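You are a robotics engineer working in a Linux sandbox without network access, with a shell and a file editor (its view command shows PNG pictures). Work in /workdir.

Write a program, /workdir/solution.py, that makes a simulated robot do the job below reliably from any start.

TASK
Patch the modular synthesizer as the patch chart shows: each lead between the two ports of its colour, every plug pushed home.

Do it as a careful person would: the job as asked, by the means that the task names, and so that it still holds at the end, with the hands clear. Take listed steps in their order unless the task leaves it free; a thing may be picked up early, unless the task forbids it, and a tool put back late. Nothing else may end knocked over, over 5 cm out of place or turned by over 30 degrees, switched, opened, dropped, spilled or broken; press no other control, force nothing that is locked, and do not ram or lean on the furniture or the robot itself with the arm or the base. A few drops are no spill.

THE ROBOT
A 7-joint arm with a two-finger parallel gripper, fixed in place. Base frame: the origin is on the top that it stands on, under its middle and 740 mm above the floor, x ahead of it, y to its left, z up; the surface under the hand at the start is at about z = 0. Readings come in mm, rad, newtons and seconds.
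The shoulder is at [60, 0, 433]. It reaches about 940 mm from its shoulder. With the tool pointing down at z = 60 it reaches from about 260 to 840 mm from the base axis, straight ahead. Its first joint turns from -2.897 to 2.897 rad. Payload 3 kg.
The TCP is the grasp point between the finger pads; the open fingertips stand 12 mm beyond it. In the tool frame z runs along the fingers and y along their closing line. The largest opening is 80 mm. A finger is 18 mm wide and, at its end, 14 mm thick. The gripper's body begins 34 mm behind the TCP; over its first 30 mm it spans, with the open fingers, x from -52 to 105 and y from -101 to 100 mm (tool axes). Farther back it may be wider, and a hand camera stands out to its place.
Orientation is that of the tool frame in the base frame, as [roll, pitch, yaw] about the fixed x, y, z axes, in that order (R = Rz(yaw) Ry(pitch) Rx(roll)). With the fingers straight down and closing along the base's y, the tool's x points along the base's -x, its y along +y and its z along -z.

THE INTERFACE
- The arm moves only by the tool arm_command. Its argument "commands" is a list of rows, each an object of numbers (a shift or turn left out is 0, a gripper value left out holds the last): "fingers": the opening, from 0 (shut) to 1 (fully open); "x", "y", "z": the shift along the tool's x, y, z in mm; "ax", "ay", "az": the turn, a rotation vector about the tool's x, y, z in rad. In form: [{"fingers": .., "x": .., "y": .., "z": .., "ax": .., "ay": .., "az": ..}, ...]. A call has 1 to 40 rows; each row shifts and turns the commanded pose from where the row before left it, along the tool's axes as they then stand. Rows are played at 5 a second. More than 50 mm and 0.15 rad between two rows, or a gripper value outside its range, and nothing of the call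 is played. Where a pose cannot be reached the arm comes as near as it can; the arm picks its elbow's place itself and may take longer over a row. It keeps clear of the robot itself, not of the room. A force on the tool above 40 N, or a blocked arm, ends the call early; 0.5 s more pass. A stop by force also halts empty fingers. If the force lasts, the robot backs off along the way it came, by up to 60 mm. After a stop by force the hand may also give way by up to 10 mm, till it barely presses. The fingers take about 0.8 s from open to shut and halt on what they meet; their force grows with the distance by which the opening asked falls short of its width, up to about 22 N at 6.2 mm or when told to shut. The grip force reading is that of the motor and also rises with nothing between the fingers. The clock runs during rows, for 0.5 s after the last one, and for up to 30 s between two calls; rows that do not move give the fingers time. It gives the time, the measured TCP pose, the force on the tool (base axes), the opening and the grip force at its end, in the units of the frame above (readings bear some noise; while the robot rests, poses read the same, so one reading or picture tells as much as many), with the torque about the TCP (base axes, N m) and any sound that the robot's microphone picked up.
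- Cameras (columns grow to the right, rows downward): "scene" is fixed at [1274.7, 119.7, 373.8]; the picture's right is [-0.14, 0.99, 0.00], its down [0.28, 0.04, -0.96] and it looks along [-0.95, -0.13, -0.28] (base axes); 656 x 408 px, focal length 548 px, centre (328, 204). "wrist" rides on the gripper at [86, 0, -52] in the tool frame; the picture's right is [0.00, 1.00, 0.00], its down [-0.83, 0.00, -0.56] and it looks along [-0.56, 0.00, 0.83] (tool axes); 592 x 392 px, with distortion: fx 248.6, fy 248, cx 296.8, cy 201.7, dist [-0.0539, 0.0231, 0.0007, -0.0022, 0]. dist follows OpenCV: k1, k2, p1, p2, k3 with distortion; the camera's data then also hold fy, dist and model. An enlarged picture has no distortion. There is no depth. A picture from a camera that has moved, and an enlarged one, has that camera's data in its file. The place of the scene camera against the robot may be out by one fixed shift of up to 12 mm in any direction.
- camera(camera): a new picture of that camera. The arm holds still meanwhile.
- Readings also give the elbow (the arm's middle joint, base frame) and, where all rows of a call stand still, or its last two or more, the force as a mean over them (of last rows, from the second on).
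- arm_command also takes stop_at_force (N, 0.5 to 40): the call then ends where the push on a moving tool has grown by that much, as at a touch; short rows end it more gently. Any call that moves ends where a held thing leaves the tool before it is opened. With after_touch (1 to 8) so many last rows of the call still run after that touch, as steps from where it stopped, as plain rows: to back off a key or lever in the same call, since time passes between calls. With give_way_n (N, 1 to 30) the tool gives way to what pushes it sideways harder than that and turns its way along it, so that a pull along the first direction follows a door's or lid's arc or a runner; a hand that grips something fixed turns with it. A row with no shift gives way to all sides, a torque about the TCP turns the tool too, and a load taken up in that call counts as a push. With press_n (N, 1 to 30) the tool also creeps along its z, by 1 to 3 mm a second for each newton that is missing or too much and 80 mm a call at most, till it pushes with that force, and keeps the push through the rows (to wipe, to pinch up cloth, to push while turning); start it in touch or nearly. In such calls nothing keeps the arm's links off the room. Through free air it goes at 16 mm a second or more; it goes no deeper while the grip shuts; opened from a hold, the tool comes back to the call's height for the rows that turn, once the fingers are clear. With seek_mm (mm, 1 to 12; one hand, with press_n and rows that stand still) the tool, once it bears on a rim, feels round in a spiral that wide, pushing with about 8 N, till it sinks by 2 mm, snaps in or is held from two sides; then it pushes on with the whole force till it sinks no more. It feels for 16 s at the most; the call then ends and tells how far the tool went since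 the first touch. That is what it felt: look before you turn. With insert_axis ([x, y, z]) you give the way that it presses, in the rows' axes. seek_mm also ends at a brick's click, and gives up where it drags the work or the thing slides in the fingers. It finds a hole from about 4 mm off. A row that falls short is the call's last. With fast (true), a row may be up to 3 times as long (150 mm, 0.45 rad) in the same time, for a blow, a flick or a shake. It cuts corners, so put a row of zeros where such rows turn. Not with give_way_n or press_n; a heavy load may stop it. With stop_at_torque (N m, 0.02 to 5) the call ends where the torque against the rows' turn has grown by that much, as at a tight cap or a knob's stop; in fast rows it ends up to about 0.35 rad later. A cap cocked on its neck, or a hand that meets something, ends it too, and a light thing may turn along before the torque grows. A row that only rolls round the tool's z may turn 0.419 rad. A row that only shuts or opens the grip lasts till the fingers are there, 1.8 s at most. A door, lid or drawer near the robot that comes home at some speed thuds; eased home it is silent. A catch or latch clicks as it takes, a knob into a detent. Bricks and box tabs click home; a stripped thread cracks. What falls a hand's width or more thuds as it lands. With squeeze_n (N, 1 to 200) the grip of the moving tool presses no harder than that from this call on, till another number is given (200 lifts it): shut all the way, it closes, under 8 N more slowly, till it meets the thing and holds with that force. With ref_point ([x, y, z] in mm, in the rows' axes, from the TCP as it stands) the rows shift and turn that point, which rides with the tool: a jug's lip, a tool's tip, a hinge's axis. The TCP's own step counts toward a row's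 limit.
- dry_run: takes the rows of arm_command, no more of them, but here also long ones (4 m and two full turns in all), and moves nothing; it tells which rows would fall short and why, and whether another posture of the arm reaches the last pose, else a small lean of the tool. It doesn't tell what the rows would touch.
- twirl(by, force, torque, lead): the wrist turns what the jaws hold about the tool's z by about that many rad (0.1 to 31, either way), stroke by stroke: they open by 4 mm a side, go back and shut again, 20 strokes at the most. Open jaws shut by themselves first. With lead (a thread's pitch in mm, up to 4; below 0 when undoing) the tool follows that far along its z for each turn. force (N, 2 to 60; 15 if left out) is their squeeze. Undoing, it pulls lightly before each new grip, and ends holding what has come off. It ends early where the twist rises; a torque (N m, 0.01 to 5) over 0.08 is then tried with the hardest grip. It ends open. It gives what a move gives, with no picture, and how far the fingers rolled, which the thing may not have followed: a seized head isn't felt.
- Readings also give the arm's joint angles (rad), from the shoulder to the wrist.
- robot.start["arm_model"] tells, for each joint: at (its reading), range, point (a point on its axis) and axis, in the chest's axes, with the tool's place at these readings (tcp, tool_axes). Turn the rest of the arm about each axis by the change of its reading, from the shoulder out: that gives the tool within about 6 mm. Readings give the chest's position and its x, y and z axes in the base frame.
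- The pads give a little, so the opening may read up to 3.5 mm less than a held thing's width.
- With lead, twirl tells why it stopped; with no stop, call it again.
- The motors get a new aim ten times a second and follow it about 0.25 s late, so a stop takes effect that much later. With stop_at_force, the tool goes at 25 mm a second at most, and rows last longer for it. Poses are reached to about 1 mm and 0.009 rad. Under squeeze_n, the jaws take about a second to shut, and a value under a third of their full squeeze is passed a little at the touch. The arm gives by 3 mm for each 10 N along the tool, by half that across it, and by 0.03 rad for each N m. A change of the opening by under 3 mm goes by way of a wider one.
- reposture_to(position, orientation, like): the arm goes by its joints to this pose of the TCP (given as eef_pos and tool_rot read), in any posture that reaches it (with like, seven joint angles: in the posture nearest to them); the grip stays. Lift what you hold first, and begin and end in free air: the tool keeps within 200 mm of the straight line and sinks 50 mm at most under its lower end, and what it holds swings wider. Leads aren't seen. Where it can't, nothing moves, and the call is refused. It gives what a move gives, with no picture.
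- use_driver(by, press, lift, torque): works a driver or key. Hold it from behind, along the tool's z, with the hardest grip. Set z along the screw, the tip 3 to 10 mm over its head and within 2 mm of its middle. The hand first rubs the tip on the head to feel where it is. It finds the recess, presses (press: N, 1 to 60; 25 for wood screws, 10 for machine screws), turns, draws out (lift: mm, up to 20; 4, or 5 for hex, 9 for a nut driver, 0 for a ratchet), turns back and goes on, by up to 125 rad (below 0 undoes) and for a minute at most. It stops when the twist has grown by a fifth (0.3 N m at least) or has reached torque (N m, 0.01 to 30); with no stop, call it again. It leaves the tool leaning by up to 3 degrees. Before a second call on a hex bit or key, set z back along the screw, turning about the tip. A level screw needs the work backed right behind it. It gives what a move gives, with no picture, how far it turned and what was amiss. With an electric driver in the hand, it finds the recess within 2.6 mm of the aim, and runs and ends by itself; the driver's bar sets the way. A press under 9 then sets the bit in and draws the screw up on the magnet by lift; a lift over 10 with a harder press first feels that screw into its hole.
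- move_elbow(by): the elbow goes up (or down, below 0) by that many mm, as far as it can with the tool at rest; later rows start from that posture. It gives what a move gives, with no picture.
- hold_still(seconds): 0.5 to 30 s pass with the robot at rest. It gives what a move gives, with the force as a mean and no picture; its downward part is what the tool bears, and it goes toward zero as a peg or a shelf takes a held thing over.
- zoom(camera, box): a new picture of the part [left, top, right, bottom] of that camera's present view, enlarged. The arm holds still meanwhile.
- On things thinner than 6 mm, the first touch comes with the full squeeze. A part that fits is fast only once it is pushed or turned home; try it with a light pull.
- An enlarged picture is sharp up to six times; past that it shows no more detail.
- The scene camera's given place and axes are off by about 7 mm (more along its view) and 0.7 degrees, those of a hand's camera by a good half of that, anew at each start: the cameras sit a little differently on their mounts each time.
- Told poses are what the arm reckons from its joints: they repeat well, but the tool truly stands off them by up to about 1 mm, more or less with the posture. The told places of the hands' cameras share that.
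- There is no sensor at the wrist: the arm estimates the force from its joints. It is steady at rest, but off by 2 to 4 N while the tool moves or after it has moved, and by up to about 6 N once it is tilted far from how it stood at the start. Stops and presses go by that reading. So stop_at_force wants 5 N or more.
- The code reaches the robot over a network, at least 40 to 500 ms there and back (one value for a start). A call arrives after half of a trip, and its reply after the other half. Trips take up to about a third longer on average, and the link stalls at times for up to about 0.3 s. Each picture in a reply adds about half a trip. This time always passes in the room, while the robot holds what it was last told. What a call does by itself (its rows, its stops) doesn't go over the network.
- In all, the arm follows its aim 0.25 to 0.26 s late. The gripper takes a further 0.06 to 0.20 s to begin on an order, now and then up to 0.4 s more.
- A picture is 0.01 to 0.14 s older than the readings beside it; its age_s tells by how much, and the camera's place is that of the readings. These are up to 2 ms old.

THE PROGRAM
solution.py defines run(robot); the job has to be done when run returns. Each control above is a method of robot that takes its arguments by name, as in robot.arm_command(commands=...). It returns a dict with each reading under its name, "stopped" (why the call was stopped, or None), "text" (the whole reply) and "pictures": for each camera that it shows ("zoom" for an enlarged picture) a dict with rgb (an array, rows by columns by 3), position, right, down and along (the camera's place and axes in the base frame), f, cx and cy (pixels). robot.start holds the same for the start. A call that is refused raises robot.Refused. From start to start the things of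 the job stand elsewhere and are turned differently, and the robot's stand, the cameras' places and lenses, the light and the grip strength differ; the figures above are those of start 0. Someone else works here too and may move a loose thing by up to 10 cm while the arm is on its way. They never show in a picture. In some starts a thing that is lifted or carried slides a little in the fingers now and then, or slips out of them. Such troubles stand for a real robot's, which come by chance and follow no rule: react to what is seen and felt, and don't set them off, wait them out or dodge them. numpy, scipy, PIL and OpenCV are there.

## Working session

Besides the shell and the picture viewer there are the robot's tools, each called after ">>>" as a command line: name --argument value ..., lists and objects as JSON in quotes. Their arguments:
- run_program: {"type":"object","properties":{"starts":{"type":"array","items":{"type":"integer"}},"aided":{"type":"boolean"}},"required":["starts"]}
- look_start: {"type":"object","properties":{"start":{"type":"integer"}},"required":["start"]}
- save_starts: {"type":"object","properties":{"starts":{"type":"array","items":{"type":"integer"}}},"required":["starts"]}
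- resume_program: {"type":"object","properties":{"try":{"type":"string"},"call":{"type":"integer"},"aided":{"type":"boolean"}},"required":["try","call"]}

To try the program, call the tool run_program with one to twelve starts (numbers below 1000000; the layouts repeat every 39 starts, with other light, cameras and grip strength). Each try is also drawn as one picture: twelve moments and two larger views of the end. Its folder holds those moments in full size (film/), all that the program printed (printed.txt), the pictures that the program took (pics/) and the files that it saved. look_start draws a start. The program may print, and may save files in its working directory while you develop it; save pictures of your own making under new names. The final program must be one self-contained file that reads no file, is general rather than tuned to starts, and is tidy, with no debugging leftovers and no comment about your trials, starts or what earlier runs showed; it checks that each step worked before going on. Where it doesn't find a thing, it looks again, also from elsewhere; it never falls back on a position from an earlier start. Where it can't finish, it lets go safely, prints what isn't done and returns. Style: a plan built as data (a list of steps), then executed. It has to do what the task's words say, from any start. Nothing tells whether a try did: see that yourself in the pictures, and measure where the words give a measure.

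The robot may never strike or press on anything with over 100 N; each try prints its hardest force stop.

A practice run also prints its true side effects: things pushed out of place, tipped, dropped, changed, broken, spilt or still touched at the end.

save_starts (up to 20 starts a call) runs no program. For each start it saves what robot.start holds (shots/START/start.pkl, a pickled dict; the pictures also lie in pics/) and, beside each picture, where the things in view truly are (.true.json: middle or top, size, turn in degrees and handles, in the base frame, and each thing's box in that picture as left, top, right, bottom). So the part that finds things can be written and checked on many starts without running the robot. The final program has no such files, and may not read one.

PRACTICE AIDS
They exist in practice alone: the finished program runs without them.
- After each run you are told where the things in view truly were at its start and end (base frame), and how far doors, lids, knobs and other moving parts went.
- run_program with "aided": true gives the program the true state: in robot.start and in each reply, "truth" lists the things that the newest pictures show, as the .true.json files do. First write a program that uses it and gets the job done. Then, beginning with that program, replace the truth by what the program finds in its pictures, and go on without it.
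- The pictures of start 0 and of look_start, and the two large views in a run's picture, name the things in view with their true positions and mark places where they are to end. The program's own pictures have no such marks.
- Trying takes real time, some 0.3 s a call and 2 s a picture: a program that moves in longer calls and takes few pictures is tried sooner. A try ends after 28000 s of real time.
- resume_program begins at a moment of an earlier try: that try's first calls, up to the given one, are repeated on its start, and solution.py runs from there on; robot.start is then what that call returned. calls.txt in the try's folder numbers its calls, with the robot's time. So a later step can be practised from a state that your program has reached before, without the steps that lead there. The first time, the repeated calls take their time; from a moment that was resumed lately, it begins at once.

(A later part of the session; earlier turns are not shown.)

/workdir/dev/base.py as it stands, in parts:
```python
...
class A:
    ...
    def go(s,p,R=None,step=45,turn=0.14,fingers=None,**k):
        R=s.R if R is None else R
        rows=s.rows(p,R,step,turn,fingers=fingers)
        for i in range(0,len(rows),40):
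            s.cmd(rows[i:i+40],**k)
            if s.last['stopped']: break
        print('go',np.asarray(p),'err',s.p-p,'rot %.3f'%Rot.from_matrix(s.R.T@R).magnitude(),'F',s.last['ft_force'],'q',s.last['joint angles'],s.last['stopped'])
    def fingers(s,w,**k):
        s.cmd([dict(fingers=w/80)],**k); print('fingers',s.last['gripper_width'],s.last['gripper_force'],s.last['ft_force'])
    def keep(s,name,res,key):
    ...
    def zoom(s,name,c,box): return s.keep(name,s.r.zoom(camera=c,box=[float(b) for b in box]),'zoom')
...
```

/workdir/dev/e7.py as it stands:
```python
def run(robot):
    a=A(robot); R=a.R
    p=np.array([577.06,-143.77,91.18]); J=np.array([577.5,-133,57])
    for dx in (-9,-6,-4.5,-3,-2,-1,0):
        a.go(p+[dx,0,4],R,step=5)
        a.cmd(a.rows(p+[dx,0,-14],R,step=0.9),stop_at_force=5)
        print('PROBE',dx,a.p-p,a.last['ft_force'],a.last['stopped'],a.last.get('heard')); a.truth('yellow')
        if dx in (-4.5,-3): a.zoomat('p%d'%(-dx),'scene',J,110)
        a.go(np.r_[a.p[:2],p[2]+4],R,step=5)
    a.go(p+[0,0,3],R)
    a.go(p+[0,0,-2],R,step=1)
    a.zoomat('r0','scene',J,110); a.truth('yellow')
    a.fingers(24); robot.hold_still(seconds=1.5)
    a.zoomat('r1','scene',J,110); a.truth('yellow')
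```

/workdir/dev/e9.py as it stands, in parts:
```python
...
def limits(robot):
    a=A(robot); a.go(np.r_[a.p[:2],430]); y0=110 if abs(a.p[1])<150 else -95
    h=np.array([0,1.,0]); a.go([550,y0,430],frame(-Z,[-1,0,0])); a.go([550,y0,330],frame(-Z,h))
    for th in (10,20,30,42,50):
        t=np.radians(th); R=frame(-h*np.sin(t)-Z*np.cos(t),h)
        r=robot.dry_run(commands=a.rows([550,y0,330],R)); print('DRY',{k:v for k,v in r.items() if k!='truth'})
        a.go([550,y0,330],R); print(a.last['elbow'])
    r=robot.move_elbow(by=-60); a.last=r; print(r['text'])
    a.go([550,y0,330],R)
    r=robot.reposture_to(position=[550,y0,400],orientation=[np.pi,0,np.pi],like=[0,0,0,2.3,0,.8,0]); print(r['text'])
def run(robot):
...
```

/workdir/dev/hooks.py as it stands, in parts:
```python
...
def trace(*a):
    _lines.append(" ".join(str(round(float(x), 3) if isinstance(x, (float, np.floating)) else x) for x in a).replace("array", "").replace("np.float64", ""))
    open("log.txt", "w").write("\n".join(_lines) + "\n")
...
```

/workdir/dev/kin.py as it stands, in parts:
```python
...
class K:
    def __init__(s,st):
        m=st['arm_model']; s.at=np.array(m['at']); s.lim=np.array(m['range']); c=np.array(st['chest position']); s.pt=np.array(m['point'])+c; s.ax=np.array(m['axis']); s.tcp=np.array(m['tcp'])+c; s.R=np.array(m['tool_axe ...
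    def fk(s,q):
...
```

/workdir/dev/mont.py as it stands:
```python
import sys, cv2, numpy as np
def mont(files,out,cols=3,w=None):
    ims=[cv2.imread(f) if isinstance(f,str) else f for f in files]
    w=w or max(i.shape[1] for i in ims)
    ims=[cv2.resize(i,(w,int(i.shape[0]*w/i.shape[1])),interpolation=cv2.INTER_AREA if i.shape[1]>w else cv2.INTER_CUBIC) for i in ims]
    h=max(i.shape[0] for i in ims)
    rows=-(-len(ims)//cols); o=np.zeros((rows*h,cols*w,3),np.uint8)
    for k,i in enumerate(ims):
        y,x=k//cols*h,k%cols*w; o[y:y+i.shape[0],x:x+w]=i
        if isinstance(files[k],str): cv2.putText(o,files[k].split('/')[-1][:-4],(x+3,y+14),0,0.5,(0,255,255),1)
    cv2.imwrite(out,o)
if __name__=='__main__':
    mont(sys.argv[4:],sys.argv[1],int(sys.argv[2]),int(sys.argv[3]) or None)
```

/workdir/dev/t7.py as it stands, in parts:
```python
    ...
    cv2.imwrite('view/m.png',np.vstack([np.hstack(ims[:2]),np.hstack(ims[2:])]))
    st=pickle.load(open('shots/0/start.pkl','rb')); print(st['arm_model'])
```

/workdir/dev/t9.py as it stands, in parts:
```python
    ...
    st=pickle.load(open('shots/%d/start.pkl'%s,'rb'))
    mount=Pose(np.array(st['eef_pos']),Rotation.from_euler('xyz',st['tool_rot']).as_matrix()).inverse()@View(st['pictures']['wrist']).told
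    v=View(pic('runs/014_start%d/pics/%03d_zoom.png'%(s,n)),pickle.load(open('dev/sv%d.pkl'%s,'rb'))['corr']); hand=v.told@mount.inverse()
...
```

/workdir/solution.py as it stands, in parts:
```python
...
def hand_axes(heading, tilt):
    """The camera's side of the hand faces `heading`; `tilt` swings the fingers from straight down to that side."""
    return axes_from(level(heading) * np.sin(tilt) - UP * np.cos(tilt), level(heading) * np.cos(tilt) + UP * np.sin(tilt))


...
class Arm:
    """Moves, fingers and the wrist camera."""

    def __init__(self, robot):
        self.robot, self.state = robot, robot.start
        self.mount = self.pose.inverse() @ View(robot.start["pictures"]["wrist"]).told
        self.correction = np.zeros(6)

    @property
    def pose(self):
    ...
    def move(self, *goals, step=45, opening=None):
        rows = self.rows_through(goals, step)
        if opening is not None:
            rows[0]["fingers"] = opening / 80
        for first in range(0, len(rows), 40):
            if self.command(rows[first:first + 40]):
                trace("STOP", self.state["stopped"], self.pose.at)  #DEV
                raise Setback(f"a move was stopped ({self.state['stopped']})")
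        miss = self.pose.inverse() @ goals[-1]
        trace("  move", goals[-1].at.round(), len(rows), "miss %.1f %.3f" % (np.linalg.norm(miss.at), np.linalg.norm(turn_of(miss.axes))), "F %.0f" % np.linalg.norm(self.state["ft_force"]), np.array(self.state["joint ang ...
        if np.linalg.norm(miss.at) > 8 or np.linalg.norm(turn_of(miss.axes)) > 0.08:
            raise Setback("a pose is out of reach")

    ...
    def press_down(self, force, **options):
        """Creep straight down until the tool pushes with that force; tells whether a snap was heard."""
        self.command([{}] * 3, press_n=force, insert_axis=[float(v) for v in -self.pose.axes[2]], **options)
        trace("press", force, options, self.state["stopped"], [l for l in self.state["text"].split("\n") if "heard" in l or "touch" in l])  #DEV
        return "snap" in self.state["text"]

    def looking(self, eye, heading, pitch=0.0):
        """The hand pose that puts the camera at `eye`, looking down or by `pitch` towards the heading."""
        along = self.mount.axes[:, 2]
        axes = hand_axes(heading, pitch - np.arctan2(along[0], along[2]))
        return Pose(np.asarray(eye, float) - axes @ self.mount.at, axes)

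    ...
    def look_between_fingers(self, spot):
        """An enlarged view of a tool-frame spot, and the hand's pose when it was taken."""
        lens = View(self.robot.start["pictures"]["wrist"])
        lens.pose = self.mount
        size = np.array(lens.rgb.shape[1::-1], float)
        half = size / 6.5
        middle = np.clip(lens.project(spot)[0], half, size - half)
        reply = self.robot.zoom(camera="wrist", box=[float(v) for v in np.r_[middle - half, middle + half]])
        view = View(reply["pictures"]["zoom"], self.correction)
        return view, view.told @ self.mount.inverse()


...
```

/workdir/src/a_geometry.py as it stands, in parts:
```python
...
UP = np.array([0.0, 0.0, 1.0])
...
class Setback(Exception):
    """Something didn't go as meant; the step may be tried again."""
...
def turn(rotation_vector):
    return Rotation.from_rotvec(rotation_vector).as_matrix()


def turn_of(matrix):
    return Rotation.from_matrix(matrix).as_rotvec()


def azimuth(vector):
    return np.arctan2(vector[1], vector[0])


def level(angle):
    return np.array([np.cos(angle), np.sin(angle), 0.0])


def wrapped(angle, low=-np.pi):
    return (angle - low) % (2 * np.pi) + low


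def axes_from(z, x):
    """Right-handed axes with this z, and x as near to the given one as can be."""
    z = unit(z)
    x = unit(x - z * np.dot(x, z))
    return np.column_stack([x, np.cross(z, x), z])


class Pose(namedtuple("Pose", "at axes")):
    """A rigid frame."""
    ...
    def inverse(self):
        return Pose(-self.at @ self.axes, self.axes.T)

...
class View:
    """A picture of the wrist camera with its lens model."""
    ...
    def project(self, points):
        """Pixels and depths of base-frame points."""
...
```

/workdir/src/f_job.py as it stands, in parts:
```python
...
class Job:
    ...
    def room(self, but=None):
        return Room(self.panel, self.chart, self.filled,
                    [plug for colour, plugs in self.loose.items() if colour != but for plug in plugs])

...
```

```bash
cd /workdir; cp -r src dev/src_v1; cat > src/d_arm.py <<'E'
# ---------------------------------------------------------------- the arm

def hand_axes(heading, tilt):
    """The camera's side of the hand faces `heading`; `tilt` swings the fingers from straight down to that side."""
    return axes_from(level(heading) * np.sin(tilt) - UP * np.cos(tilt), level(heading) * np.cos(tilt) + UP * np.sin(tilt))


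def heading_of(hand):
    return azimuth(hand.axes[:, 1]) + np.pi / 2


def tilt_of(hand):
    return np.arctan2(hand.axes[:, 2] @ level(heading_of(hand)), -hand.axes[2, 2])


def hub_for(hand):
    """A pose above this one and above everything on the table, where the arm is at ease."""
    radius = np.clip(np.linalg.norm(hand.at[:2]), 380, 620)
    return Pose(level(azimuth(hand.at)) * radius + UP * HUB_HEIGHT,
                hand_axes(heading_of(hand), np.clip(tilt_of(hand), -0.5, 0.5)))


def poses_along(path, step):
    """Even steps from the path's first pose through the others, the first left out."""
    poses = []
    for start, goal in zip(path, path[1:]):
        swing = turn_of(goal.axes @ start.axes.T)
        count = np.ceil(max(np.linalg.norm(goal.at - start.at) / step, np.linalg.norm(swing) / min(0.14, step / 180), 1))
        poses += [Pose(start.at + (goal.at - start.at) * t, turn(swing * t) @ start.axes)
                  for t in np.arange(1, count + 1) / count]
    return poses


def excess(amount, scale):
    """A cost that is 0 up to an amount of 0 and 1 at `scale`."""
    return (np.maximum(amount, 0) / scale) ** 2


class Linkage:
    """The arm's joints. It works on many postures at once, one in each row."""

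    # Balls round the links: a blend of elbow, wrist and flange, a shift along the sixth axis, a radius.
    BALLS = np.array([[1, 0, 0, 0, 90], [0.7, 0.3, 0, 0, 65], [0.45, 0.55, 0, 45, 65], [0.2, 0.8, 0, 75, 50],
                      [0, 1, 0, 75, 58], [0, 1, 0, 0, 58], [0, 0.5, 0.5, 0, 60]])

    def __init__(self, start):
        model = {name: np.array(value) for name, value in start["arm_model"].items()}
        self.zero, self.limits, self.axes = model["at"], model["range"], model["axis"]
        self.points = model["point"] + start["chest position"]
        self.tool = Pose(model["tcp"] + start["chest position"], model["tool_axes"].T)

    def forward(self, joints):
        """The tool's place and axes, and each joint's point and axis."""
        turns = turn((self.axes * (joints - self.zero)[..., None]).reshape(-1, 3)).reshape(-1, 7, 3, 3)
        axes, shift = np.tile(np.eye(3), (len(joints), 1, 1)), np.zeros((len(joints), 3))
        points, directions = [], []
        for k in range(7):
            points.append(axes @ self.points[k] + shift)
            directions.append(axes @ self.axes[k])
            axes = axes @ turns[:, k]
            shift = points[-1] - axes @ self.points[k]
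        return axes @ self.tool.at + shift, axes @ self.tool.axes, np.stack(points, 1), np.stack(directions, 1)

    def towards(self, joints, goal, most=np.inf):
        """The least change of the joints towards the goal, and how far off they were."""
        at, axes, points, directions = self.forward(joints)
        jacobian = np.concatenate([np.cross(directions, at[:, None] - points) / 300, directions], -1)
        miss = np.concatenate([(goal.at - at) / 300, turn_of(goal.axes @ axes.transpose(0, 2, 1))], -1)
        size = np.linalg.norm(miss, axis=1)
        miss = miss * np.minimum(1, most / (size + 1e-9))[:, None]
        weights = np.linalg.solve(jacobian.transpose(0, 2, 1) @ jacobian + 1e-4 * np.eye(6), miss[..., None])
        return joints + (jacobian @ weights)[..., 0], size

    def postures(self, goal):
        """Postures that reach the goal, with the elbow in various places."""
        joints = np.array([[azimuth(goal.at) + swing, lean, -swing, 2.1, 0, 1, wrist] for swing, lean, wrist in
                           itertools.product(np.linspace(-1.5, 1.5, 9), (-0.5, 0.2, 0.9), (-3, -0.8, 1.4))])
        for _ in range(25):
            joints, miss = self.towards(joints, goal, most=0.3)
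        joints = wrapped(joints, self.limits.mean(1) - np.pi)
        joints = joints[(miss < 0.003) & (self.margins(joints) > 0.1)]
        return joints[np.unique(np.round(joints / 0.25), axis=0, return_index=True)[1]]

    def margins(self, joints):
        return np.minimum(joints - self.limits[:, 0], self.limits[:, 1] - joints).min(-1)

    def follow(self, joints, path):
        """The joints at each step of the path, as the arm would move them."""
        track = [joints]
        for pose in poses_along(path, 35):
            track.append(self.towards(track[-1], pose)[0])
        return np.array(track)

    def strain(self, track, room):
        """For each posture: about 0 where the track is easy, more near limits and obstacles, infinite past them."""
        _, _, points, directions = self.forward(track.reshape(-1, 7))
        flange = points[:, 6] + directions[:, 6] * (self.points[5] - self.points[6]) @ self.axes[6] if False else points[:, 6]
        balls = self.BALLS[:, :3] @ np.stack([points[:, 3], points[:, 5], flange], 1) + self.BALLS[:, 3:4] * directions[:, None, 5]
        gaps = room.gaps(balls) - self.BALLS[:, 4]
        gaps[:, 4:] = np.minimum(gaps[:, 4:], np.linalg.norm(balls[:, 4:] - self.points[0], axis=-1) - 175)
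        gap = gaps.min(1).reshape(track.shape[:2]).min(0)
        elbow = points[:, 3, 2].reshape(track.shape[:2]).min(0)
        margin, jump = self.margins(track).min(0), np.abs(np.diff(track, axis=0)).max((0, 2))
        cost = excess(50 - gap, 25) + excess(0.35 - margin, 0.15) + excess(jump - 0.3, 0.15) + excess(700 - elbow, 200)
        return np.where((gap > 5) & (margin > 0.06) & (jump < 0.7), cost, np.inf)


class Arm:
    """Moves, fingers and the wrist camera."""

    def __init__(self, robot):
        self.robot, self.state = robot, robot.start
        self.linkage = Linkage(robot.start)
        self.mount = self.pose.inverse() @ View(robot.start["pictures"]["wrist"]).told
        self.correction = np.zeros(6)

    @property
    def pose(self):
        return Pose(np.array(self.state["eef_pos"], float), Rotation.from_euler("xyz", self.state["tool_rot"]).as_matrix())

    @property
    def joints(self):
        return np.array([self.state["joint angles"]], float)

    @property
    def opening(self):
        return self.state["gripper_width"]

    def command(self, rows, **options):
        self.state = self.robot.arm_command(commands=rows, **options)
        return self.state["stopped"]

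    def move(self, *goals, step=45, opening=None):
        poses = [self.pose] + poses_along([self.pose, *goals], step)
        expected = self.linkage.follow(self.joints, [self.pose, *goals])[-1, 0]  #DEV
        moves = [a.inverse() @ b for a, b in zip(poses, poses[1:])]
        rows = [dict(zip(("x", "y", "z", "ax", "ay", "az"), map(float, np.r_[move.at, turn_of(move.axes)]))) for move in moves]
        if opening is not None:
            rows[0]["fingers"] = opening / 80
        for first in range(0, len(rows), 40):
            if self.command(rows[first:first + 40]):
                trace("STOP", self.state["stopped"], self.pose.at)  #DEV
                raise Setback(f"a move was stopped ({self.state['stopped']})")
        miss = self.pose.inverse() @ goals[-1]
        trace("  move", goals[-1].at.round(), len(rows), "miss %.1f %.3f" % (np.linalg.norm(miss.at), np.linalg.norm(turn_of(miss.axes))), "F %.0f" % np.linalg.norm(self.state["ft_force"]), self.joints[0], "dq %.2f" % np.abs(expected - self.joints[0]).max())  #DEV
        if np.linalg.norm(miss.at) > 8 or np.linalg.norm(turn_of(miss.axes)) > 0.08:
            raise Setback("a pose is out of reach")

    def strain(self, path, room):
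        """The strain of going through these poses from where the arm stands."""
        return self.linkage.strain(self.linkage.follow(self.joints, [self.pose, *path]), room)[0]

    def openings(self, hub, room):
        """Ways to get to the hub, as costs and postures. The first is a straight move, the others go by the joints."""
        postures = self.linkage.postures(hub)
        straight = self.linkage.follow(self.joints, [self.pose, hub])
        by_joints = self.joints + np.linspace(0, 1, 31)[:, None, None] * (postures - self.joints)
        costs = self.linkage.strain(by_joints, room) + 0.7 + 0.1 * np.abs(postures - self.joints).sum(1) if len(postures) else []
        return np.r_[self.linkage.strain(straight, room), costs], np.vstack([straight[-1], postures])

    def best_start(self, path, room, openings):
        """The cost of the easiest way to follow the path, and its first posture, or None for the present one."""
        costs, postures = openings
        costs = costs / 2 + self.linkage.strain(self.linkage.follow(postures, path), room)
        best = np.argmin(costs)
        return costs[best], postures[best] if best else None

    def go_to(self, hub, posture):
        if posture is None:
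            return self.move(hub)
        try:
            self.state = self.robot.reposture_to(
                position=hub.at.tolist(), orientation=Rotation.from_matrix(hub.axes).as_euler("xyz").tolist(), like=posture.tolist())
        except self.robot.Refused as refusal:
            raise Setback(f"the arm can't change its posture ({refusal})")
        trace("  reposture", posture, self.joints[0] - posture, self.state["stopped"], self.pose.at - hub.at)  #DEV
        if self.state["stopped"]:
            raise Setback(f"a move was stopped ({self.state['stopped']})")

    def fingers(self, opening):
        self.command([{"fingers": opening / 80}])

    def press_down(self, force, **options):
        """Creep straight down until the tool pushes with that force; tells whether a snap was heard."""
        self.command([{}] * 3, press_n=force, insert_axis=[float(v) for v in -self.pose.axes[2]], **options)
        trace("press", force, options, self.state["stopped"], [l for l in self.state["text"].split("\n") if "heard" in l or "touch" in l])  #DEV
        return "snap" in self.state["text"]

    def looking(self, eye, heading, pitch=0.0):
        """The hand pose that puts the camera at `eye`, looking down or by `pitch` towards the heading."""
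        along = self.mount.axes[:, 2]
        axes = hand_axes(heading, pitch - np.arctan2(along[0], along[2]))
        return Pose(np.asarray(eye, float) - axes @ self.mount.at, axes)

    def look(self):
        return View(self.robot.camera(camera="wrist")["pictures"]["wrist"], self.correction)

    def look_between_fingers(self, spot):
        """An enlarged view of a tool-frame spot, and the hand's pose when it was taken."""
        lens = View(self.robot.start["pictures"]["wrist"])
        lens.pose = self.mount
        size = np.array(lens.rgb.shape[1::-1], float)
        half = size / 6.5
        middle = np.clip(lens.project(spot)[0], half, size - half)
        reply = self.robot.zoom(camera="wrist", box=[float(v) for v in np.r_[middle - half, middle + half]])
        view = View(reply["pictures"]["zoom"], self.correction)
        return view, view.told @ self.mount.inverse()


E
python3 - <<'E'
s=open('/workdir/src/d_arm.py').read()
s=s.replace("""        flange = points[:, 6] + directions[:, 6] * (self.points[5] - self.points[6]) @ self.axes[6] if False else points[:, 6]
        balls = self.BALLS[:, :3] @ np.stack([points[:, 3], points[:, 5], flange], 1) + self.BALLS[:, 3:4] * directions[:, None, 5]
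""","""        balls = self.BALLS[:, :3] @ points[:, [3, 5, 6]] + self.BALLS[:, 3:4] * directions[:, None, 5]
""")
open('/workdir/src/d_arm.py','w').write(s)
E
ls runs/014_start6/film runs/014_start13/film; grep '  move' runs/014_start6/log.txt | tail -8; python3 dev/mont.py view/m.png 2 800 runs/014_start6/s04_in.png runs/014_start6/s05_setback.png $(ls runs/014_start6/film/* | tail -4)
```

```text
runs/014_start13/film:
00_0s.png
01_14s.png
02_26s.png
03_38s.png
04_53s.png
05_64s.png
06_82s.png
07_98s.png
08_113s.png
09_120s.png
10_138s.png
11_150s.png

runs/014_start6/film:
00_0s.png
01_14s.png
02_20s.png
03_33s.png
04_44s.png
05_55s.png
06_63s.png
07_75s.png
08_95s.png
09_110s.png
10_117s.png
11_130s.png
  move [516.  90.  39.] 3 miss 0.6 0.005 F 1 [ 0.52  0.82 -0.1   2.06 -0.87  0.92 -0.35]
  move [516.  90.  27.] 2 miss 0.6 0.009 F 2 [ 0.52  0.86 -0.11  2.04 -0.88  0.9  -0.32]
  move [349. 161. 237.] 20 miss 0.5 0.005 F 1 [ 0.58 -0.22 -0.06  2.92  2.64  0.33 -2.85]
  move [345. -29. 117.] 19 miss 1.1 0.004 F 1 [ 0.14  0.3  -0.43  2.89  2.06  0.87 -3.08]
  move [345. -28. 102.] 2 miss 0.8 0.006 F 0 [ 0.14  0.38 -0.41  2.86  2.11  0.89 -3.11]
  move [345. -28.  94.] 1 miss 0.9 0.008 F 0 [ 0.15  0.4  -0.4   2.85  2.13  0.89 -3.12]
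  move [324. -48. 110.] 4 miss 0.9 0.000 F 2 [ 0.1   0.34 -0.48  2.9   2.01  0.91 -3.14]
  move [323. -48. 290.] 4 miss 108.0 0.003 F 1 [ 0.12 -0.09 -0.53  3.03  1.76  0.64 -2.89]
```

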